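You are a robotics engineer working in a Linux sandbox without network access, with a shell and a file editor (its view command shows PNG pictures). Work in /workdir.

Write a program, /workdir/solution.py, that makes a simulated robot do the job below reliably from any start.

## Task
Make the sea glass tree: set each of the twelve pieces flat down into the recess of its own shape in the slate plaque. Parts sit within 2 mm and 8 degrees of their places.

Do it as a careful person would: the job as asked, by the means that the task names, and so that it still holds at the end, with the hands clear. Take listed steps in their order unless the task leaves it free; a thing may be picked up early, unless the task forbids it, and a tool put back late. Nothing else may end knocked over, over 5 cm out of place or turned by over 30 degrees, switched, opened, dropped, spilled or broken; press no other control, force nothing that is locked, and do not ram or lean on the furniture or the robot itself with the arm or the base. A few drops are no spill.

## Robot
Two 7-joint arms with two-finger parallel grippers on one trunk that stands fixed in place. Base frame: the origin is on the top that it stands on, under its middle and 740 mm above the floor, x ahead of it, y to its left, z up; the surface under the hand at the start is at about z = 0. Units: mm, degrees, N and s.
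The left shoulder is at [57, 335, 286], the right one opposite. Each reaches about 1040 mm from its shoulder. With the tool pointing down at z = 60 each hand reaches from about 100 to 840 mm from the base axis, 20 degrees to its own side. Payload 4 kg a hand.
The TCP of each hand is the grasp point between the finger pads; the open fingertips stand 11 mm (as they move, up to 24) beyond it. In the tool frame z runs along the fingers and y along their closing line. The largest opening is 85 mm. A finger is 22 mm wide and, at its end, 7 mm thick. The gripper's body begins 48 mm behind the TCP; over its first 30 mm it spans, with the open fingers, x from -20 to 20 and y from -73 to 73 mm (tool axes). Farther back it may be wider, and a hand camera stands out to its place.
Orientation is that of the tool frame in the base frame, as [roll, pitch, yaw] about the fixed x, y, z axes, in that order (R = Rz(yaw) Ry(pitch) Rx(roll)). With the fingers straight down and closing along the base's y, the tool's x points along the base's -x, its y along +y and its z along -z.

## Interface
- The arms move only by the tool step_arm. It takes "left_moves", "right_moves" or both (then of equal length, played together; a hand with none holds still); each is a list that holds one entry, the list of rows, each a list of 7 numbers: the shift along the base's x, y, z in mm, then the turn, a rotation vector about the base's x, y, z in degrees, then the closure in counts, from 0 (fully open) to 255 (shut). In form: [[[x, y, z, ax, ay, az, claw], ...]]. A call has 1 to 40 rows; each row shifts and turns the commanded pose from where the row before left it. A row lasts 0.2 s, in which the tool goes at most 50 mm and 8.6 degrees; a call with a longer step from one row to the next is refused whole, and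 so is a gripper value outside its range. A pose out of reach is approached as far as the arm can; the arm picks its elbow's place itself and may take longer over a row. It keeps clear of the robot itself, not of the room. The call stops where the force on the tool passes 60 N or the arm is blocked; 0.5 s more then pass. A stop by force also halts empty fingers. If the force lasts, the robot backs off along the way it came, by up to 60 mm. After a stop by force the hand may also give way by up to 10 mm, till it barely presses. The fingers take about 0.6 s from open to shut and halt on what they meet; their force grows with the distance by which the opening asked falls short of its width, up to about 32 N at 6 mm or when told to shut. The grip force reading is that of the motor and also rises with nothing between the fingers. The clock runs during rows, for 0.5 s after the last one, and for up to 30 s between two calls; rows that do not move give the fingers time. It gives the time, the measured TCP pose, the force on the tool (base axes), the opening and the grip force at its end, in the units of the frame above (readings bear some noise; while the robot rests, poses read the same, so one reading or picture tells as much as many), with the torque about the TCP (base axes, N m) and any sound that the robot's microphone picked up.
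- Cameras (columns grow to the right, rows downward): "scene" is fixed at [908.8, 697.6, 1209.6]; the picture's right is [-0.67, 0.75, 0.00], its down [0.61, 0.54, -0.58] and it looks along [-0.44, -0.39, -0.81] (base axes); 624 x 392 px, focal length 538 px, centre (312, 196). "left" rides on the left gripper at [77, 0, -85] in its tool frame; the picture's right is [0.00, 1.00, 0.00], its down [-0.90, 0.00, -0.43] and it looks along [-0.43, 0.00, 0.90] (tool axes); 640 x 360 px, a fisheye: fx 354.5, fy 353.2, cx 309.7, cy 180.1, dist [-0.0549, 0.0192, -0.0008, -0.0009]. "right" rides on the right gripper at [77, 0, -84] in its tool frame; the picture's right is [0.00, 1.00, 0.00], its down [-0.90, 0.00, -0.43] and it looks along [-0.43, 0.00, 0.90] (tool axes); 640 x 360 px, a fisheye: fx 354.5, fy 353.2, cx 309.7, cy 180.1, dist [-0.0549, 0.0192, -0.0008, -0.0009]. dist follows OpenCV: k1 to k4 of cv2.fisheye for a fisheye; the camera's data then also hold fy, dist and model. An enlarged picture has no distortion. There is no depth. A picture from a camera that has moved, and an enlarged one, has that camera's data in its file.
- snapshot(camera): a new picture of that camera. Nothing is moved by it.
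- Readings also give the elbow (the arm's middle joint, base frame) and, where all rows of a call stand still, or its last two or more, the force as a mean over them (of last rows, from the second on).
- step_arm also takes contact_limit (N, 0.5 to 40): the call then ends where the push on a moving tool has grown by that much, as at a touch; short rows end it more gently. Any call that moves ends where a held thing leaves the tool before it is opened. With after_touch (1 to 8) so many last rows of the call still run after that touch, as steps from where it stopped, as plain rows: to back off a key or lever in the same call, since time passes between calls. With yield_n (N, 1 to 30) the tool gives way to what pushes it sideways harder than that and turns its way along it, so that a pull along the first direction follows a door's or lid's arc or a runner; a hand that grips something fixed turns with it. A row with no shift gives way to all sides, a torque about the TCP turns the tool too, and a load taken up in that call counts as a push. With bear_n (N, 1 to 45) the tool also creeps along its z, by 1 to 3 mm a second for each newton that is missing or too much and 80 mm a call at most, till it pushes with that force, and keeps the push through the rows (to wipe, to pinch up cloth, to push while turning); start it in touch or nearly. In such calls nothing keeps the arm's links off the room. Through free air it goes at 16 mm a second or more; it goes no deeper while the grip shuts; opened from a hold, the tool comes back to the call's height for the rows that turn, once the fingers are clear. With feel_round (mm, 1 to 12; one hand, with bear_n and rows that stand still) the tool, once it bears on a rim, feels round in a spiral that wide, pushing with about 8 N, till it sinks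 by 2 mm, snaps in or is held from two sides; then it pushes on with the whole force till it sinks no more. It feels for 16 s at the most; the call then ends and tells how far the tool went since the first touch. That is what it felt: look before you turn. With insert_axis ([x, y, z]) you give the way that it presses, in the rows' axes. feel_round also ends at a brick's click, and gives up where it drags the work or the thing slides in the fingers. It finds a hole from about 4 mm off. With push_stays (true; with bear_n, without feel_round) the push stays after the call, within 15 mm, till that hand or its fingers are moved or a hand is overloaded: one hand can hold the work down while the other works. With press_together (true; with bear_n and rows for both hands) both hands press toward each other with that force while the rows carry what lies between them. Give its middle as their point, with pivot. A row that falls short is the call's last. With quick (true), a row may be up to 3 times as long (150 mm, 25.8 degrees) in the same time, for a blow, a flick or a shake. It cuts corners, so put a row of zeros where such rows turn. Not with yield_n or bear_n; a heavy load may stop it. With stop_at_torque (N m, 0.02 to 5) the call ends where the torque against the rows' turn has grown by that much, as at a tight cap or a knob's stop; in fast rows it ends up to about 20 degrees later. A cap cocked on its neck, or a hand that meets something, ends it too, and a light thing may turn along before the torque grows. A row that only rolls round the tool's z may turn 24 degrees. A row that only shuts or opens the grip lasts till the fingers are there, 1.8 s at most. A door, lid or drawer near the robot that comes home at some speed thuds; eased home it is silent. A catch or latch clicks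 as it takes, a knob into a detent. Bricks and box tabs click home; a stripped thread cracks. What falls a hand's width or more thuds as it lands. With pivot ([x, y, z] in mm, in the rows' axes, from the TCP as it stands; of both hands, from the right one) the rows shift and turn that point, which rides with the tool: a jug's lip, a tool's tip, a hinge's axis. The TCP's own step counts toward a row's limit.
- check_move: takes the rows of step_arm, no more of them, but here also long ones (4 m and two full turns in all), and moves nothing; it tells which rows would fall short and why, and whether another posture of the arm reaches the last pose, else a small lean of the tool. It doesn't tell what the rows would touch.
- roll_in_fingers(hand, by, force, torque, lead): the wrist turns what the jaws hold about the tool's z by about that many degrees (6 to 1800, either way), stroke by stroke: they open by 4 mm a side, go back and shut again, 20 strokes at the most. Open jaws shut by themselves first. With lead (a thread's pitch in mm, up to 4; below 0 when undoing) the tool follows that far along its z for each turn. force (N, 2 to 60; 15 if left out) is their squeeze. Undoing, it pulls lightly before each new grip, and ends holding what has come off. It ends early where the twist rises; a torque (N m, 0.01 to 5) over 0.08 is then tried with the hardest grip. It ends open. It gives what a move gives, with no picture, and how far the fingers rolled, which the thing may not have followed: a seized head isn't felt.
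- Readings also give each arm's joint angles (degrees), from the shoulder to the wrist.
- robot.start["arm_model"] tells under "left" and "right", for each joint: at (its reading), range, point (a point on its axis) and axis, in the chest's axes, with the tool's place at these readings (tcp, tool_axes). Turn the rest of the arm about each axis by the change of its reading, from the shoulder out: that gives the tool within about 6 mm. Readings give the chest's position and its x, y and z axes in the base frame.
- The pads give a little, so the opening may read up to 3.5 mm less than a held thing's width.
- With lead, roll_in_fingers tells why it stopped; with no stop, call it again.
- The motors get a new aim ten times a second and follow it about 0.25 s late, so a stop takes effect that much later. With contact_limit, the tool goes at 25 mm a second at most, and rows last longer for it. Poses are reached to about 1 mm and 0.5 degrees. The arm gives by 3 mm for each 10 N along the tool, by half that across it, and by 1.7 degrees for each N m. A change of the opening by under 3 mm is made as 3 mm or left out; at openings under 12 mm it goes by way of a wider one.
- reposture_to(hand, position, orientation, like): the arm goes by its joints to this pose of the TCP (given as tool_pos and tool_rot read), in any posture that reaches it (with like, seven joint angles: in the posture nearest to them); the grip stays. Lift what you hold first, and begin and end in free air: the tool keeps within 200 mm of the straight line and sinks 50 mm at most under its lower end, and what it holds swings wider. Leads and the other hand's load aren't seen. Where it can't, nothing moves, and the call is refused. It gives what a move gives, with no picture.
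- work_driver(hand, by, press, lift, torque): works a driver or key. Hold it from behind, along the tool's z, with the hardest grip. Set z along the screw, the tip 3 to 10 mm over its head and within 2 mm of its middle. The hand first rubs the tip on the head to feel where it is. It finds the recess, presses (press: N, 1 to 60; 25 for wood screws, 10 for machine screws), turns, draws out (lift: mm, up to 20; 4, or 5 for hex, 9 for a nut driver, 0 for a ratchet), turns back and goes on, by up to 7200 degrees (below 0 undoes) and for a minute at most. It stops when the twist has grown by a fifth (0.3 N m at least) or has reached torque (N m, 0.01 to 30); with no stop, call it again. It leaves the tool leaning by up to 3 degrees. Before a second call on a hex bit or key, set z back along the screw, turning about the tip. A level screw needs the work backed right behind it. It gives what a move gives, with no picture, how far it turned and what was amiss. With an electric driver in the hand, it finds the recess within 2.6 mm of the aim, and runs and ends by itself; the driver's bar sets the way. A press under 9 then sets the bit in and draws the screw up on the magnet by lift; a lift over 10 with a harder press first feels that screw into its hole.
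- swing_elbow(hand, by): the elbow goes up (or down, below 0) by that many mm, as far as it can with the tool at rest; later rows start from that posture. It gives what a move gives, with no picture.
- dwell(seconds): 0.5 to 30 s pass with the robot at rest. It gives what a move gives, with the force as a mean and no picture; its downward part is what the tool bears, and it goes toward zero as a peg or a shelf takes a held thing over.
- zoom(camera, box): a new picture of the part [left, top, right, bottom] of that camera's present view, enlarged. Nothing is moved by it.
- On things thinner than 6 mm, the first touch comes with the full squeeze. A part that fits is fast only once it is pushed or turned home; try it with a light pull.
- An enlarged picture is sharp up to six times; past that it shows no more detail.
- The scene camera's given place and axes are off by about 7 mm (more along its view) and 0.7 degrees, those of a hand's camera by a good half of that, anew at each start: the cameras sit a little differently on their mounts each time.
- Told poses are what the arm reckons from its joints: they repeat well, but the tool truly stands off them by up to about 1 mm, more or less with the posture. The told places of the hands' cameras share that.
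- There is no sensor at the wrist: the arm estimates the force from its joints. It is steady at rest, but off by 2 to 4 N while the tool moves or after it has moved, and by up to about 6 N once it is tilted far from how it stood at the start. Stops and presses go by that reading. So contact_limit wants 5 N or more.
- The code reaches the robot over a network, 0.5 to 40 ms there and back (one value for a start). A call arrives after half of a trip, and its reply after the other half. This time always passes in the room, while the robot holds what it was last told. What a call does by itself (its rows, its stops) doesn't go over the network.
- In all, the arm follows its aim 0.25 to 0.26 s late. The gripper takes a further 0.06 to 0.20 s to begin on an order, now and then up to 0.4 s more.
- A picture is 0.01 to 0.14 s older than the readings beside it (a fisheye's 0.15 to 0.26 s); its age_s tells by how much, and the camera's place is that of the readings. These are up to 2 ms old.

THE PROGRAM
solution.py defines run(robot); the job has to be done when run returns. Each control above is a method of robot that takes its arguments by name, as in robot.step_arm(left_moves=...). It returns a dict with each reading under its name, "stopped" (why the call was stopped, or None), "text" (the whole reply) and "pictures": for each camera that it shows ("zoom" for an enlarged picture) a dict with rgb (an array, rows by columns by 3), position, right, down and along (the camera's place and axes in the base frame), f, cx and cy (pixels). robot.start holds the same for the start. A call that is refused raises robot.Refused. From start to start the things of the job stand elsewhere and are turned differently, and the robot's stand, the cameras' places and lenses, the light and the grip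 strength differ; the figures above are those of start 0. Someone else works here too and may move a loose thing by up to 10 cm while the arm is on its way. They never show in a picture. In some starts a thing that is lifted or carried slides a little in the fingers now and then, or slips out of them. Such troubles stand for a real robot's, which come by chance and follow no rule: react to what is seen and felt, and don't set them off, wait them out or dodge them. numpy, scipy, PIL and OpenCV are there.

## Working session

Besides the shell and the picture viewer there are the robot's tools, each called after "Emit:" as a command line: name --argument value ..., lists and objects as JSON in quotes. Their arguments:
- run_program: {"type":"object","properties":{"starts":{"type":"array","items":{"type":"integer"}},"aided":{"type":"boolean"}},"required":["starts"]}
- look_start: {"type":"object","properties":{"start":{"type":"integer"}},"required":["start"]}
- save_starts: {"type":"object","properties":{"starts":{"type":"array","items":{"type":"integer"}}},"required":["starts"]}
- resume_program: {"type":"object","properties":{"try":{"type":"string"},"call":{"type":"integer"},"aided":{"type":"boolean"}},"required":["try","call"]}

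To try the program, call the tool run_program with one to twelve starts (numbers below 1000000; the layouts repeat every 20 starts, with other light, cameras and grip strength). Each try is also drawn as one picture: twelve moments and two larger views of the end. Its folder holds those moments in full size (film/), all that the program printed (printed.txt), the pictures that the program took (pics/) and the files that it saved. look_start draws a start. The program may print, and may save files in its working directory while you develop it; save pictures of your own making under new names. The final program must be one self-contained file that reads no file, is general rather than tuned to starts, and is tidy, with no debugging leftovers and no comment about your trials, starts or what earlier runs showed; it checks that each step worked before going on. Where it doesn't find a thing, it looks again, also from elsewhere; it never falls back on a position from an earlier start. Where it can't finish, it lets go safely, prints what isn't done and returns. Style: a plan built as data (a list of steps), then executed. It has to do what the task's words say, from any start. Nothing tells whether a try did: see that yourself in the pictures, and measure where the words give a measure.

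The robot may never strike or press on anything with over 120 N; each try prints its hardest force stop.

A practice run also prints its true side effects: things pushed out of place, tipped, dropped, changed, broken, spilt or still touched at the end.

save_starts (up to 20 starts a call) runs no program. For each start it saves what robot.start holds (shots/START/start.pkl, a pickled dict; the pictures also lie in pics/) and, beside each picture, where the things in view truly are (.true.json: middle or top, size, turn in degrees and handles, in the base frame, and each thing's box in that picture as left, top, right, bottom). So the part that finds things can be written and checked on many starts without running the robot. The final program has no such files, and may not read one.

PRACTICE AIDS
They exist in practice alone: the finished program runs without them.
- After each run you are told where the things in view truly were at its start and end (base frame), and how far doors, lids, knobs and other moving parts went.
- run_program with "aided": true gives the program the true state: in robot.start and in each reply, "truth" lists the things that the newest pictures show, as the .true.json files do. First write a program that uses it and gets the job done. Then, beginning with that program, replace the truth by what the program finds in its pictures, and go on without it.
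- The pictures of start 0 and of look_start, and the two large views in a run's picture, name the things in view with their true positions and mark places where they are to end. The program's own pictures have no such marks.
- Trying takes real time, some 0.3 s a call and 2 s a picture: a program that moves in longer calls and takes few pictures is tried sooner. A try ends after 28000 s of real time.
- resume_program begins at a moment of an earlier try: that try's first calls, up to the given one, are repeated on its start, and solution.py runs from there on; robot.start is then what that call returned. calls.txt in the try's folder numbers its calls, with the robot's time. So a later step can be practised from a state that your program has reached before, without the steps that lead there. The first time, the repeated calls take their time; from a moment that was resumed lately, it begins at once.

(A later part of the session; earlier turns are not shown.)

```bash
cd /workdir && ls && cat build.sh && wc -l src/*.py && cat src/00_head.py src/10_geom.py src/20_things.py
```

```text
build.sh
dev
pics
runs
shots
solution.py
src
start0
tr.py
tr2.py
#!/bin/sh
cd /workdir; cat src/*.py | sed -e :a -e '/^\n*$/{$d;N;ba' -e '}' > dev/prog.py
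   21 src/00_head.py
   78 src/10_geom.py
  149 src/20_things.py
  349 src/30_vision.py
  165 src/40_arm.py
  762 total
"""Sea glass tree: sets twelve glass pieces into their recesses in a slate plaque.

Units are mm, degrees and N; poses are 4x4 matrices in the robot's base frame.
"""
import itertools
import warnings
from dataclasses import dataclass, field

import cv2
import numpy as np
from scipy import ndimage
from scipy.optimize import least_squares
from scipy.spatial.transform import Rotation

warnings.filterwarnings("ignore", message="Gimbal lock")


class Trouble(Exception):
    """A step did not work out."""


# ---------------------------------------------------------------- geometry

X, Y, Z = np.eye(3)


def norm(v):
    return np.linalg.norm(v, axis=-1)


def unit(v):
    v = np.asarray(v, float)
    return v / np.maximum(norm(v), 1e-12)[..., None]


def pose(position=(0, 0, 0), rotation=np.eye(3)):
    position, rotation = np.asarray(position, float), np.asarray(rotation, float)
    result = np.zeros(np.broadcast_shapes(position.shape[:-1], rotation.shape[:-2]) + (4, 4))
    result[..., :3, :3], result[..., :3, 3], result[..., 3, 3] = rotation, position, 1
    return result


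def turn(axis, degrees=1.0):
    """Rotation matrices about an axis; a rotation vector may be given alone."""
    vector = np.asarray(axis, float) * np.asarray(degrees, float)[..., None]
    flat = Rotation.from_rotvec(vector.reshape(-1, 3), degrees=True).as_matrix()
    return flat.reshape(vector.shape + (3,))


def turn_vector(rotation):
    return Rotation.from_matrix(rotation).as_rotvec(degrees=True)


def inverse(frame):
    back = np.swapaxes(frame[..., :3, :3], -1, -2)
    return pose(-(back @ frame[..., :3, 3:])[..., 0], back)


def apply(frame, points):
    return np.asarray(points) @ np.swapaxes(frame[..., :3, :3], -1, -2) + frame[..., None, :3, 3]


def shifted(frame, by):
    return pose(frame[..., :3, 3] + by, frame[..., :3, :3])


def nudged(frame, change):
    """The frame shifted by change[:3] and turned about its own origin by change[3:]."""
    change = np.asarray(change, float)
    return pose(frame[..., :3, 3] + change[..., :3], turn(change[..., 3:]) @ frame[..., :3, :3])


def difference(start, end):
    """The change that nudges start to end."""
    return np.r_[end[:3, 3] - start[:3, 3], turn_vector(end[:3, :3] @ start[:3, :3].T)]


def near(a, b, mm, degrees):
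    change = difference(a, b)
    return norm(change[:3]) <= mm and norm(change[3:]) <= degrees


def angle(a, b):
    return np.degrees(np.arccos(np.clip(np.sum(unit(a) * unit(b), -1), -1, 1)))


def swing(a, b):
    """The rotation vector of the shortest turn from direction a to direction b."""
    return unit(np.cross(a, b) + 1e-9 * X) * angle(a, b)[..., None]


def flat_pose(x, y, z, yaw):
    return pose((x, y, z), turn(Z, yaw))


def yaw_of(frame):
    return np.degrees(np.arctan2(frame[1, 0], frame[0, 0]))


# ---------------------------------------------------------------- the things of the job

# The recesses' corners in the plaque's frame. A name begins with the piece's colour.
RECESSES = {
    "yellow star": [(19.1, 112.9), (5.5, 132.9), (-10.5, 130.8), (-17.9, 113.9), (0.0, 93.8)],
    "green tip": [(6.6, 80.6), (-3.3, 86.1), (-23.3, 52.2), (22.4, 51.1)],
    "aqua wedge": [(-9.1, 36.8), (-31.5, 34.7), (-47.4, 9.3), (-12.3, 6.1)],
    "white wedge": [(50.9, 11.1), (49.8, 20.4), (20.2, 36.8), (8.2, 33.5), (8.2, 9.1)],
    "green sail": [(-36.2, -35.8), (-37.3, -4.2), (-47.5, -5.3), (-77.9, -37.9)],
    "blue bar": [(19.7, -13.4), (-20.9, -13.3), (-18.7, -30.8), (20.8, -36.0)],
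    "aqua hexagon": [(75.1, -26.3), (64.5, -10.4), (48.7, -6.2), (37.2, -23.9), (39.3, -37.9),
                     (60.3, -39.0)],
    "aqua sail": [(-60.3, -66.7), (-82.1, -50.0), (-106.7, -74.6), (-59.2, -82.0)],
    "white block": [(-11.3, -79.8), (-11.2, -54.4), (-29.3, -52.3), (-42.9, -64.7), (-42.9, -84.0)],
    "green pentagon": [(49.0, -76.7), (41.5, -58.4), (15.6, -55.3), (6.0, -70.3), (20.7, -83.0)],
    "blue sail": [(107.8, -82.0), (78.2, -49.3), (66.3, -53.6), (64.2, -82.0)],
    "brown trunk": [(19.9, -125.9), (12.5, -100.4), (-12.6, -101.4), (-22.2, -127.0)],
}
PLAQUE_SIZE, BOARD_SIZE = (236, 284, 16), (170, 240, 18)
RECESS_FLOOR, RECESS_LIP = 11.1, 15.0
THICKNESS, CLEARANCE, CORNER_RADIUS = 13.0, 0.9, 1.5
# A piece's rounded side: (height from its middle, inset from its outline).
PROFILE = ((-6.5, 0.9), (-6.2, 0.3), (-5.5, 0.0), (4.5, 0.0), (5.5, 0.3), (6.2, 1.0), (6.5, 2.0))


def sides_of(polygon):
    """Outward normals of a counter-clockwise polygon's sides, and their distances."""
    along = unit(np.roll(polygon, -1, 0) - polygon)
    normals = np.c_[along[:, 1], -along[:, 0]]
    return normals, np.sum(normals * polygon, 1)


def inset(polygon, by):
    normals = sides_of(polygon)[0]
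    before = np.roll(normals, 1, 0)
    return polygon - by * (normals + before) / (1 + np.sum(normals * before, 1))[:, None]


def at_height(points, z):
    return np.c_[points, np.broadcast_to(z, len(points))]


class Solid:
    """A convex prism: a polygon between two heights in a frame."""

    def __init__(self, polygon, low, high, frame=np.eye(4), normals=None):
        normals = sides_of(polygon)[0] if normals is None else normals
        rotation = frame[:3, :3]
        self.frame = frame
        self.corners = apply(frame, np.r_[at_height(polygon, low), at_height(polygon, high)])
        self.normals = np.r_[at_height(normals, 0), [Z, -Z]] @ rotation.T
        self.offsets = (self.corners @ self.normals.T).max(0)
        self.edges = np.r_[np.cross(self.normals[:-2], rotation[:, 2]), [rotation[:, 2]]]
        self.middle = self.corners.mean(0)
        self.radius = norm(self.corners - self.middle).max()

    def outside(self, points):
        """How far points lie outside; negative inside."""
        return (points @ self.normals.T - self.offsets).max(-1)

    def hides(self, points, eye, margin=0.6):
        rays = eye - points
        start = (points + 2 * unit(rays)) @ self.normals.T - self.offsets - margin
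        slope = rays @ self.normals.T
        crossing = -start / np.where(np.abs(slope) < 1e-9, 1e-9, slope)
        enter = np.where(slope < 0, crossing, 0).max(-1)
        leave = np.where(slope >= 0, crossing, 1).min(-1)
        return np.maximum(enter, 0) < leave


def rectangle(half_x, half_y):
    return np.array([(1, -1), (1, 1), (-1, 1), (-1, -1)], float) * (half_x, half_y)


def slab(frame, size):
    return Solid(rectangle(size[0] / 2, size[1] / 2), 0, size[2], frame)


def post(x, y, radius, height):
    return Solid(radius * turn(Z, np.arange(0, 360, 30))[:, :2, 0], 0, height, pose((x, y, 0)))


ROBOT_FEET = [post(60, 330, 50, 340), post(60, -330, 50, 340), post(0, 0, 60, 340)]


class Piece:
    """A piece's shape, in a frame at its middle with z out of its upper face."""

    def __init__(self, name):
        self.name, self.colour = name, name.split()[0]
        self.recess = np.array(RECESSES[name])
        moments = cv2.moments(self.recess.astype(np.float32))
        middle = np.array([moments["m10"], moments["m01"]]) / moments["m00"]
        self.seat = pose((*middle, RECESS_FLOOR + THICKNESS / 2))
        self.normals = sides_of(self.recess)[0]
        core = inset(self.recess - middle, CLEARANCE + CORNER_RADIUS)
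        before = np.roll(self.normals, 1, 0)
        spokes = np.array([(turn(Z, angle(a, b) * share) @ (*a, 0))[:2]
                           for a, b in zip(before, self.normals) for share in (0, 1 / 3, 2 / 3, 1)])
        core = np.repeat(core, 4, 0)
        self.outline = core + CORNER_RADIUS * spokes
        self.skin = np.concatenate([at_height(core + (CORNER_RADIUS - by) * spokes, z)
                                    for z, by in PROFILE])
        self.facets = np.r_[self.normals, unit(self.normals + before)]
        self.tips = (self.outline[1::4] + self.outline[2::4]) / 2

    def solid(self, frame):
        return Solid(self.outline, -THICKNESS / 2, THICKNESS / 2, frame, self.facets)


PIECES = [Piece(name) for name in RECESSES]

# The gripper: the pads' half width and length, and the shape of the rest.
PAD_HALF, PAD_LENGTH = 11.0, 37.5


def tip_depth(width):
    """How far the fingertips stand beyond the TCP at this opening."""
    return np.sqrt(57.0 ** 2 - ((np.asarray(width) - 11.9) / 2) ** 2) - 32.2


def hand_boxes(shut, wide):
    """Boxes (lowest corners, highest corners) in the tool frame that hold the hand while its
    opening goes from shut to wide. The two pads come first, then the rest of the fingers."""
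    shut, wide = np.broadcast_arrays(np.asarray(shut, float), np.asarray(wide, float))
    tip, inner, outer, same = tip_depth(shut), shut / 2, wide / 2, np.ones_like(shut)
    boxes = []
    for half, near_side, far_side, first, last in ((PAD_HALF, 0, 7.5, 0, PAD_LENGTH),
                                                   (8, 7, 14.5, 5, 40), (15, 1, 33, 38, 58)):
        for sign in (1, -1):
            sides = np.sort([sign * (inner + near_side), sign * (outer + far_side)], 0)
            boxes.append([(-half * same, sides[0], tip_depth(wide) - last),
                          (half * same, sides[1], tip - first)])
    reach = np.minimum(outer + 48, 75)
    boxes.append([(-20 * same, -reach, -90 * same), (20 * same, reach, tip - 56)])
    for low, high in (((-56, -40, -135), (40, 40, -72)), ((40, -23, -115), (98, 23, -72)),
                      ((-47, -47, -310), (47, 47, -130)), ((0, -48, -165), (78, 48, -120))):
        boxes.append([[value * same for value in corner] for corner in (low, high)])
    return np.moveaxis(np.array(boxes), (1, 0, 2), (0, -2, -1))


def hand_solids(tool, width, count=7):
    solids = []
    for low, high in list(zip(*hand_boxes(width, width)))[:count]:
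        polygon = rectangle(*(high - low)[:2] / 2) + (low + high)[:2] / 2
        solids.append(Solid(polygon, low[2], high[2], tool))
    return solids
```

```bash
cd /workdir && cat src/30_vision.py src/40_arm.py
```

```text
# ---------------------------------------------------------------- pictures


class View:
    """An enlarged picture with its camera's pose and what may block its sight."""

    def __init__(self, picture, correction=np.eye(4), screens=()):
        axes = np.array([picture["right"], picture["down"], picture["along"]]).T
        self.told = pose(picture["position"], Rotation.from_matrix(axes).as_matrix())
        self.camera = self.told @ correction
        self.focal, self.centre = picture["f"], np.array([picture["cx"], picture["cy"]])
        self.size = np.array(picture["rgb"].shape[1::-1])
        self.screens = list(screens)
        logs = np.log(cv2.GaussianBlur(picture["rgb"].astype(np.float32), (0, 0), 0.9) + 12)
        red, green, blue = cv2.split(logs)
        self.tones = cv2.merge([(red + green + blue) / 3, red - green, blue - green])

    @property
    def eye(self):
        return self.camera[:3, 3]

    def project(self, points):
        local = (points - self.eye) @ self.camera[:3, :3]
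        return local[..., :2] / np.maximum(local[..., 2:], 1) * self.focal + self.centre

    def rays(self, pixels):
        local = (pixels - self.centre) / self.focal
        return unit(np.concatenate([local, np.ones_like(local[..., :1])], -1) @ self.camera[:3, :3].T)

    def sample(self, points, image=None):
        """The picture's values at a two-dimensional array of points."""
        pixels = self.project(points).astype(np.float32)
        return cv2.remap(self.tones if image is None else image, pixels, None, cv2.INTER_LINEAR,
                         borderMode=cv2.BORDER_REPLICATE)

    def sees(self, points, solids=(), margin=0.6):
        pixels = self.project(points)
        seen = np.all((pixels > 4) & (pixels < self.size - 5), -1)
        for solid in [*self.screens, *solids]:
            seen &= ~solid.hides(points, self.eye, margin)
        return seen

    def silhouette(self, points, shrink=1):
        mask = np.zeros(self.size[::-1] // shrink, np.uint8)
        hull = cv2.convexHull((self.project(points) / shrink).astype(np.float32))
        return cv2.fillConvexPoly(mask, np.round(hull).astype(np.int32), 1) > 0


def likeness(tones, colour):
    """How much each pixel leans to a colour; only contrasts in it have a meaning."""
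    light, red, blue = np.moveaxis(tones, -1, 0)
    if colour == "green":
        return np.clip(np.minimum(-red, 0.25 * red - blue), -0.02, 0.3)
    if colour == "aqua":
        return np.clip(np.minimum(-0.45 * red - np.abs(blue) * 1.4, -0.5 * red + blue), -0.02, 0.2)
    if colour == "blue":
        return np.clip(blue + 0.12 * red + 0.08 * (light - 5), 0.05, 0.55)
    if colour == "brown":
        return np.clip(red + 0.1 * blue, 0.12, 0.45)
    if colour == "yellow":
        return np.clip(np.minimum(-0.22 * blue - 0.9 * np.abs(red - 0.04) + 0.15, -blue), 0, 0.35)
    return np.clip(0.3 * (light - 4.8) - 0.8 * np.hypot(red - 0.01, blue + 0.02), -0.2, 0.3)


# ---------------------------------------------------------------- fitting models to edges


@dataclass
class Fit:
    frame: np.ndarray
    error: float        # typical distance of the model's edges from the picture's, in mm
    seen: float         # share of the model's edges that is in sight
    piece: Piece = None


def peak_offsets(evidence, steps):
    """Where each row of evidence peaks, between its samples."""
    best = evidence[:, 1:-1].argmax(1) + 1
    before, top, after = (evidence[np.arange(len(best)), best + i] for i in (-1, 0, 1))
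    between = np.clip(0.5 * (after - before) / np.maximum(2 * top - before - after, 1e-9), -1, 1)
    return steps[best] + between * (steps[1] - steps[0])


def fit_edges(views, frame, measure, reaches, freedom, slack=0.35):
    """Moves a frame till a model's edges lie on those in the pictures.

    measure(view, frame, reach) gives edge points, their normals across the line of sight, how
    far along these the picture's edge lies, and the share seen. freedom is how far the frame
    is expected to be off: three shifts and three turns, or a matrix with such moves as columns.
    """
    start, count = frame, len(views)
    freedom = np.diag(freedom) if np.ndim(freedom) == 1 else freedom
    stiffness = np.eye(6 + 3 * count) / slack ** 2
    stiffness[:6, :6] = np.linalg.inv(freedom @ freedom.T)
    state = np.zeros(6 + 3 * count)
    for reach in reaches:
        rows, offsets, shares = [], [], []
        for i, view in enumerate(views):
            own = slice(6 + 3 * i, 9 + 3 * i)
            there = shifted(frame, state[own])
            points, normals, found, share = measure(view, there, reach)
            row = np.zeros((len(points), len(state)))
            row[:, :3] = row[:, own] = normals
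            row[:, 3:6] = np.radians(np.cross(points - there[:3, 3], normals))
            rows.append(row)
            offsets.append(found)
            shares.append(share)
        rows, offsets = np.concatenate(rows), np.concatenate(offsets)
        if len(rows) < 10:
            return Fit(start, 9.0, 0.0)
        step = np.zeros(len(state))
        for scale in (1.0, 0.5, 0.25, 0.15):
            spread = max(scale * reach, 0.15)
            weights = 6 / (1 + ((offsets - rows @ step) / spread) ** 2) ** 2
            step = np.linalg.solve(rows.T @ (rows * weights[:, None]) + stiffness,
                                   rows.T @ (weights * offsets) - stiffness @ state)
        frame = nudged(frame, step[:6])
        state = np.r_[difference(start, frame), (state + step)[6:]]
    error = np.minimum(np.abs(offsets - rows @ step), 0.8).mean()
    return Fit(frame, float(error), float(np.mean(shares)))


def side_points(polygon, spacing, skip):
    """Points along a polygon's sides, clear of the corners, and the outward normals there."""
    points, normals = [], []
    for a, b, normal in zip(polygon, np.roll(polygon, -1, 0), sides_of(polygon)[0]):
        length = norm(b - a)
        along = np.linspace(skip, length - skip, max(int((length - 2 * skip) / spacing) + 1, 2))
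        points += list(a + along[:, None] * (b - a) / length)
        normals += [normal] * len(along)
    return np.array(points), np.array(normals)


def measure_sides(view, frame, reach, points, normals, heights, signal, solids):
    """Finds upright sides where signal(tones) falls outward. heights are those of the edge
    that shows where the normal points to the camera and where it points away."""
    outward = at_height(normals, 0) @ frame[:3, :3].T
    facing = np.sum(outward * (view.eye - apply(frame, at_height(points, 0))), 1) > 0
    points = apply(frame, at_height(points, np.where(facing, *heights)))
    seen = view.sees(points, solids, 1.0 + reach / 2)
    if not seen.any():
        return points[seen], outward[seen], np.zeros(0), 0.0
    points, outward = points[seen], outward[seen]
    across = unit(np.cross(np.cross(frame[:3, 2], outward), points - view.eye))
    across *= np.sign(np.sum(across * outward, 1))[:, None]
    steps = np.linspace(-reach, reach, 41)
    values = signal(view.sample(points[:, None] + steps[:, None] * across[:, None]))
    fall = -ndimage.gaussian_filter1d(values, 1.0, axis=1, order=1, mode="nearest")
    return points, across, peak_offsets(fall, steps), seen.mean()


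LEVEL = np.array([20, 20, 0.01, 0.001, 0.001, 10])
FREE = np.array([20, 20, 20, 10, 10, 10.0])


def fit_plaque(views, frame, empty, solids=(), reaches=(5, 3, 1.5, 1), freedom=LEVEL):
    """Fits the plaque by the bright floors of its empty recesses."""
    points, normals = map(np.concatenate, zip(*(side_points(p.recess, 2.5, 2.2) for p in empty)))

    def measure(view, there, reach):
        return measure_sides(view, there, reach, points, normals, (RECESS_LIP, RECESS_FLOOR),
                             lambda tones: np.exp(tones[..., 0]), solids)

    return fit_edges(views, frame, measure, reaches, freedom)


def fit_board(views, frame, solids=(), reaches=(8, 4, 2, 1.5)):
    """Fits a board by the rim of its bright, warm top."""
    points, normals = side_points(rectangle(BOARD_SIZE[0] / 2, BOARD_SIZE[1] / 2), 6, 6)

    def measure(view, there, reach):
        return measure_sides(view, there, reach, points, normals, (BOARD_SIZE[2] - 0.2,) * 2,
                             lambda tones: np.exp(tones[..., 0] + tones[..., 1]), solids)

    return fit_edges(views, frame, measure, reaches, LEVEL, slack=1.0)


# ---------------------------------------------------------------- fitting pieces

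TONE_WEIGHTS = np.float32([0.3, 1.3, 1.0])
SHRINK = 4


def small_tones(view):
    return cv2.resize(view.tones, tuple(view.size // SHRINK), interpolation=cv2.INTER_AREA)


def palette(tones, count):
    """A few tones that stand for all of these."""
    tones = tones[::max(len(tones) // 1500, 1)] * TONE_WEIGHTS
    chosen = [np.median(tones, 0)]
    distances = norm(tones - chosen[0])
    for _ in range(count - 1):
        chosen.append(tones[np.argsort(distances)[int(0.985 * (len(tones) - 1))]])
        distances = np.minimum(distances, norm(tones - chosen[-1]))
    return np.array(chosen)


def belonging(tones, inner, outer):
    """From -1 to 1: whether tones are nearer to the inner palette than to the outer."""
    flat = (tones * TONE_WEIGHTS).reshape(-1, 3)
    mine, other = (np.sqrt(np.maximum(((flat ** 2).sum(1)[:, None] - 2 * flat @ p.T
                                       + (p ** 2).sum(1)).min(1), 0)) for p in (inner, outer))
    return ((other - mine) / (other + mine + 0.02)).reshape(tones.shape[:-1])


def contour(view, piece, frame, count=72):
    """Points of the piece on its outline in a view, and the outward normals there."""
    skin = apply(frame, piece.skin)
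    pixels = view.project(skin)
    hull = cv2.convexHull(pixels.astype(np.float32), returnPoints=False)[:, 0]
    hull = np.r_[hull, hull[0]]
    arc = np.r_[0, np.cumsum(norm(np.diff(pixels[hull], axis=0)))]
    places = (np.arange(count) + 0.5) / count * arc[-1]
    index = np.searchsorted(arc, places) - 1
    first, along = skin[hull[index]], np.diff(skin[hull], axis=0)[index]
    points = first + along * ((places - arc[index]) / np.diff(arc)[index])[:, None]
    normals = unit(np.cross(along, points - view.eye))
    return points, normals * np.sign(np.sum(normals * (points - frame[:3, 3]), 1))[:, None]


def fit_piece(views, piece, frame, solids=(), reaches=(3, 2, 1.5, 1.2, 1.2), freedom=FREE):
    """Fits a piece by its outline, told from its surroundings by their tones."""

    def measure(view, there, reach):
        points, normals = contour(view, piece, there)
        seen = view.sees(points, solids) & view.sees(points - normals, solids)
        if seen.sum() < 8:
            return points[:0], normals[:0], np.zeros(0), 0.0
        points, normals = points[seen], normals[seen]
        middle = there[:3, 3] + 0 * points
        deep = points - 0.6 * reach * normals
        inner = deep[:, None] + np.linspace(0, 0.8, 8)[:, None] * (middle - deep)[:, None]
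        outer = points[:, None] + (0.6 * reach + np.arange(8) * 0.5)[:, None] * normals[:, None]
        inner, outer = (palette(view.sample(p).reshape(-1, 3), n) for p, n in ((inner, 8), (outer, 14)))
        steps = np.linspace(-reach, reach, 33)
        tones = view.sample(points[:, None] + steps[:, None] * normals[:, None])
        region = np.cumsum(belonging(tones, inner, outer), 1) * (steps[1] - steps[0])
        change = norm(ndimage.gaussian_filter1d(tones * TONE_WEIGHTS, 1.0, axis=1, order=1,
                                                mode="nearest"))
        change /= change.max(1, keepdims=True) + 1e-6
        return points, normals, peak_offsets(region + 0.8 * change, steps), seen.mean()

    fit = fit_edges(views, frame, measure, reaches, freedom)
    fit.piece = piece
    return fit


def blob(view, colour, point, solids):
    """The pixels of the coloured thing that shows near a point, or None."""
    tones = small_tones(view)
    rows, columns = np.indices(tones.shape[:2])
    pixels = np.stack([columns, rows], -1) * SHRINK + (SHRINK - 1) / 2
    rays = view.rays(pixels)
    there = view.eye + rays * norm(point - view.eye)
    free = view.sees(there, margin=1.5)
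    away = norm(there - point)
    score = cv2.GaussianBlur(likeness(tones, colour), (0, 0), 1.5)
    if (free & (away < 14)).sum() < 30 or (free & (away > 30)).sum() < 30:
        return None
    top = np.percentile(score[free & (away < 14)], 85)
    ground = np.percentile(score[free & (away > 30)], 80)
    mask = free & (score > (top + ground) / 2)
    for _ in range(3):
        labels = ndimage.label(ndimage.binary_opening(mask & (away < 36), iterations=2))[0]
        votes = np.bincount(labels[away < 14], minlength=2)
        if votes[1:].max() < 10:
            return None
        mask = labels == votes[1:].argmax() + 1
        core = ndimage.binary_erosion(mask, iterations=2)
        middle = there[mask].mean(0)
        around = (free & (norm(there - middle) > 20) & ~ndimage.binary_dilation(mask, iterations=8)
                  & (score < (top + ground) / 2))
        if core.sum() < 10 or around.sum() < 30:
            return None
        kept, mask = mask, free & (belonging(tones, palette(tones[core], 6), palette(tones[around], 20)) > 0)
    return pixels[kept]


def trial_rotations():
    """Rotations spread over all the ways a piece can lie, stand or lean."""
    tips = [(0, 0), (180, 0)] + [(tilt, heading) for tilt in range(18, 180, 18)
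                                 for heading in np.linspace(0, 360, int(20 * np.sin(np.radians(tilt))) + 1,
                                                            endpoint=False)]
    tilt, heading = np.array(tips).T
    tipped = turn(Z, heading) @ turn(Y, tilt)
    return (tipped[:, None] @ turn(Z, np.arange(0, 360, 15))).reshape(-1, 3, 3)


TRIAL_ROTATIONS = trial_rotations()


def guesses(piece, normals, offsets, count=4):
    """Poses in which a piece best touches the planes that bound its blobs, with their costs."""
    corners = np.r_[at_height(piece.tips, -5.8), at_height(piece.tips, 5.4)]

    def misfit(rotations, places):
        turned = corners @ np.swapaxes(rotations, 1, 2)
        heights = turned @ normals.T
        levers = np.take_along_axis(turned, heights.argmax(1)[..., None], 1)
        return offsets - heights.max(1) - places @ normals.T, levers

    def cost(gaps):
        return np.log1p((gaps / np.where(gaps > 0, 0.8, 1.2)) ** 2).mean(1)

    rotations = TRIAL_ROTATIONS
    gaps = misfit(rotations, np.zeros((len(rotations), 3)))[0]
    places = gaps @ np.linalg.pinv(normals).T
    best = np.argsort(cost(gaps - places @ normals.T))[:150]
    rotations, places = rotations[best], places[best]
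    for _ in range(8):
        gaps, levers = misfit(rotations, places)
        rows = np.concatenate([np.broadcast_to(normals, levers.shape),
                               np.radians(np.cross(levers, normals))], -1)
        weighted = np.swapaxes(rows / (1 + gaps ** 2)[..., None], 1, 2)
        steps = np.linalg.solve(weighted @ rows + 0.02 * np.eye(6), weighted @ gaps[..., None])[..., 0]
        rotations, places = turn(steps[:, 3:]) @ rotations, places + steps[:, :3]
    costs, frames, result = cost(misfit(rotations, places)[0]), pose(places, rotations), []
    for i in np.argsort(costs):
        if not any(near(frames[i], other, 99, 20) for _, other in result):
            result.append((costs[i], frames[i]))
            if len(result) == count:
                break
    return result


def recognise(views, pieces, point, solids):
    """Fits of these pieces, all of one colour, to the thing near a point; the best first."""
    normals, offsets, useful = [], [], []
    for view in views:
        pixels = blob(view, pieces[0].colour, point, solids)
        if pixels is None:
            continue
        spokes = turn(Z, np.arange(0, 360, 15))[:, :2, 0]
        touching = pixels[(pixels @ spokes.T).argmax(0)] + spokes * SHRINK / 2
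        planes = unit(np.cross(view.rays(touching + spokes[:, ::-1] * (-1, 1)), view.rays(touching)))
        normals.append(planes)
        offsets.append(planes @ view.eye)
        useful.append(view)
    if len(useful) < 2:
        return []
    normals, offsets = np.concatenate(normals), np.concatenate(offsets)
    trials = sorted(((cost, piece, frame) for piece in pieces
                     for cost, frame in guesses(piece, normals, offsets)), key=lambda t: t[0])
    trials = [t for t in trials[:6] if t[0] < trials[0][0] + 0.45]
    fits = [fit_piece(useful, piece, frame, solids) for _, piece, frame in trials]
    return sorted(fits, key=lambda fit: fit.error)


# ---------------------------------------------------------------- arms

SIDES = {"left": 1, "right": -1}
SHOULDER = np.array([60, 330, 286.0])
UPPER_ARM, FOREARM, WRIST_TO_TCP = 420.8, 314.3, 309.5
JOINT_LOW = np.array([-175, -126, -175, 15, -175, -117, -175.0])
JOINT_HIGH = np.array([175, 126, 175, 145, 175, 117, 175.0])
TOOL_DOWN = np.diag([-1.0, 1.0, -1.0])
ROWS_PER_CALL = 40


def joint_angles(side, tools, swivel=0.0):
    """Joint angles for tool poses with the elbow swivelled from upright; NaN out of reach."""
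    sign = SIDES[side]
    rotation = tools[..., :3, :3]
    line = tools[..., :3, 3] - WRIST_TO_TCP * rotation[..., 2] - SHOULDER * (1, sign, 1)
    length, along = norm(line)[..., None], unit(line)
    cos = (UPPER_ARM ** 2 + length ** 2 - FOREARM ** 2) / (2 * UPPER_ARM * length)
    up = unit(Z - along[..., 2:] * along)
    out = np.cos(np.radians(swivel)) * up + np.sin(np.radians(swivel)) * np.cross(along, up)
    upper = unit(cos * along + np.sqrt(np.maximum(1 - cos ** 2, 0)) * out)
    frame, angles = np.eye(3), []
    for link in (upper, unit(line - UPPER_ARM * upper), rotation[..., 2]):
        local = np.einsum("...ji,...j->...i", frame, link)
        angles += [np.degrees(np.arctan2(local[..., 1], local[..., 0])), angle(local, Z)]
        frame = frame @ turn(Z, angles[-2]) @ turn(Y, angles[-1])
    local = np.einsum("...ji,...j->...i", frame, -rotation[..., 0])
    angles.append(np.degrees(np.arctan2(local[..., 1], local[..., 0])))
    angles = np.stack(angles, -1) * (-sign, 1, sign, 1, sign, 1, sign)
    return np.where(np.abs(cos) < 1, angles, np.nan)


def joint_room(angles):
    return np.nan_to_num(np.minimum(angles - JOINT_LOW, JOINT_HIGH - angles).min(-1), nan=-90)


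def comfort(side, tools):
    """How many degrees the arm has to spare at these tool poses, up to 25."""
    return np.max([np.minimum(joint_room(joint_angles(side, tools, swivel)), 25) - abs(swivel) / 5
                   for swivel in (0, -25, 25, -50, 50)], axis=0)


def leg(start, end, laps=0):
    """Waypoints along a straight line, with so many extra laps about the tool's axis."""
    tip = swing(start[:3, 2], end[:3, 2])
    rest = (turn(tip) @ start[:3, :3]).T @ end[:3, :3]
    roll = np.degrees(np.arctan2(rest[1, 0], rest[0, 0])) + 360 * laps
    count = int(np.hypot(norm(tip), roll) / 40) + 1
    share = np.arange(1, count + 1) / count
    return list(pose(start[:3, 3] + share[:, None] * (end - start)[:3, 3],
                     turn(tip, share) @ start[:3, :3] @ turn(Z, roll * share)))


def roll_of(side, tools):
    """The roll of the wrist, summed over its two roll joints and followed along a path."""
    angles = joint_angles(side, tools)
    return SIDES[side] * (angles[..., 6] + angles[..., 4] * np.cos(np.radians(angles[..., 5])))


class Arm:
    """One arm: its readings, the pose it was last told to take, and its moves."""

    def __init__(self, robot, side):
        self.robot, self.side = robot, side
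        self.claw = 0
        self.read(robot.start)
        self.aim = self.tool

    def read(self, reply):
        side = self.side
        rotation = Rotation.from_euler("xyz", reply[side + "_tool_rot"], degrees=True)
        self.tool = pose(reply[side + "_tool_pos"], rotation.as_matrix())
        self.force = np.array(reply[side + "_contact_force"])
        self.width = reply[side + "_gripper_width"]
        self.joints = np.array(reply[side + "_joint angles"])

    def rows(self, path, mm, degrees):
        rows = []
        for start, end in zip([self.aim] + path, path):
            change = difference(start, end)
            count = int(max(norm(change[:3]) / mm, norm(change[3:]) / degrees)) + 1
            rows += [[*map(float, change / count), self.claw]] * count
        return rows

    def play(self, rows, **options):
        """Runs rows; tells whether a touch or a block ended them."""
        for first in range(0, len(rows), ROWS_PER_CALL):
            moves = {self.side + "_moves": [rows[first:first + ROWS_PER_CALL]]}
            reply = self.robot.step_arm(**moves, **options)
            self.read(reply)
            if reply["stopped"]:
                return True
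        return False

    def rest(self, rows=2):
        self.play([[0.0] * 6 + [self.claw]] * rows)

    def follow(self, path, mm=45, degrees=8.4, **options):
        """Moves through waypoints; tells whether the last one was reached."""
        rows = self.rows(path, mm, degrees) + [[0.0] * 6 + [self.claw]] * 2
        stopped = self.play(rows, **options)
        reached = not stopped and near(self.tool, path[-1], 3, 2)
        self.aim = path[-1] if reached else self.tool
        return reached

    def reaches(self, path):
        rows = self.rows(path, 2000, 60)
        if len(rows) > ROWS_PER_CALL:
            return False
        try:
            reply = self.robot.check_move(**{self.side + "_moves": [rows]})
        except self.robot.Refused:
            return False
        return "fall short" not in reply["text"]

    def home(self):
        """A pose from which the arm gets anywhere: its joints are in mid range."""
        sign = SIDES[self.side]
        return pose((440, 300 * sign, 220), turn(Z, 180) @ TOOL_DOWN)

    def ways(self, start, end):
        """The two ways round from start to end, the one that spares the last joint first."""
        ways = [leg(start, end, laps) for laps in (-1, 0, 1)]
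        ways = sorted(ways, key=len)[:2]

        def strain(way):
            fine = [start] + [nudged(a, difference(a, b) * share)
                              for a, b in zip([start] + way, way) for share in (0.25, 0.5, 0.75, 1)]
            last = joint_angles(self.side, np.array(fine))[:, 6]
            last = np.unwrap(last[np.isfinite(last)], period=360)
            if len(last) == 0:
                return 999
            if start is self.aim:
                last += 360 * np.round((self.joints[6] - last[0]) / 360)
            return max(abs(last[-1]), 170) + len(way) / 10

        return sorted(ways, key=strain)

    def route(self, goal, then=(), height=0):
        """Waypoints to the goal, passing at the given height or above, from which the arm
        can go on through the poses in then; None if there are none."""
        start = self.aim
        rise = shifted(start, Z * max(height - start[2, 3], 0)) if height > start[2, 3] else start
        over = shifted(goal, Z * max(height - goal[2, 3], 0))
        home = self.home()
        middles = self.ways(rise, over)
        middles += [way + self.ways(home, over)[0] for way in self.ways(rise, home)]
        for middle in middles:
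            path = [rise] + middle + [goal]
            if self.reaches(path + list(then)):
                return path
        return None

    def travel(self, goal, then=(), height=0):
        path = self.route(goal, then, height)
        if path is None:
            raise Trouble(f"the {self.side} arm finds no way to {goal[:3, 3].round()}")
        if not self.follow(path):
            raise Trouble(f"the {self.side} arm stopped short of {goal[:3, 3].round()}")

    def open_to(self, width):
        self.claw = int(np.clip(round((85.3 - width) * 3), 0, 255))
        self.rest(5)
```

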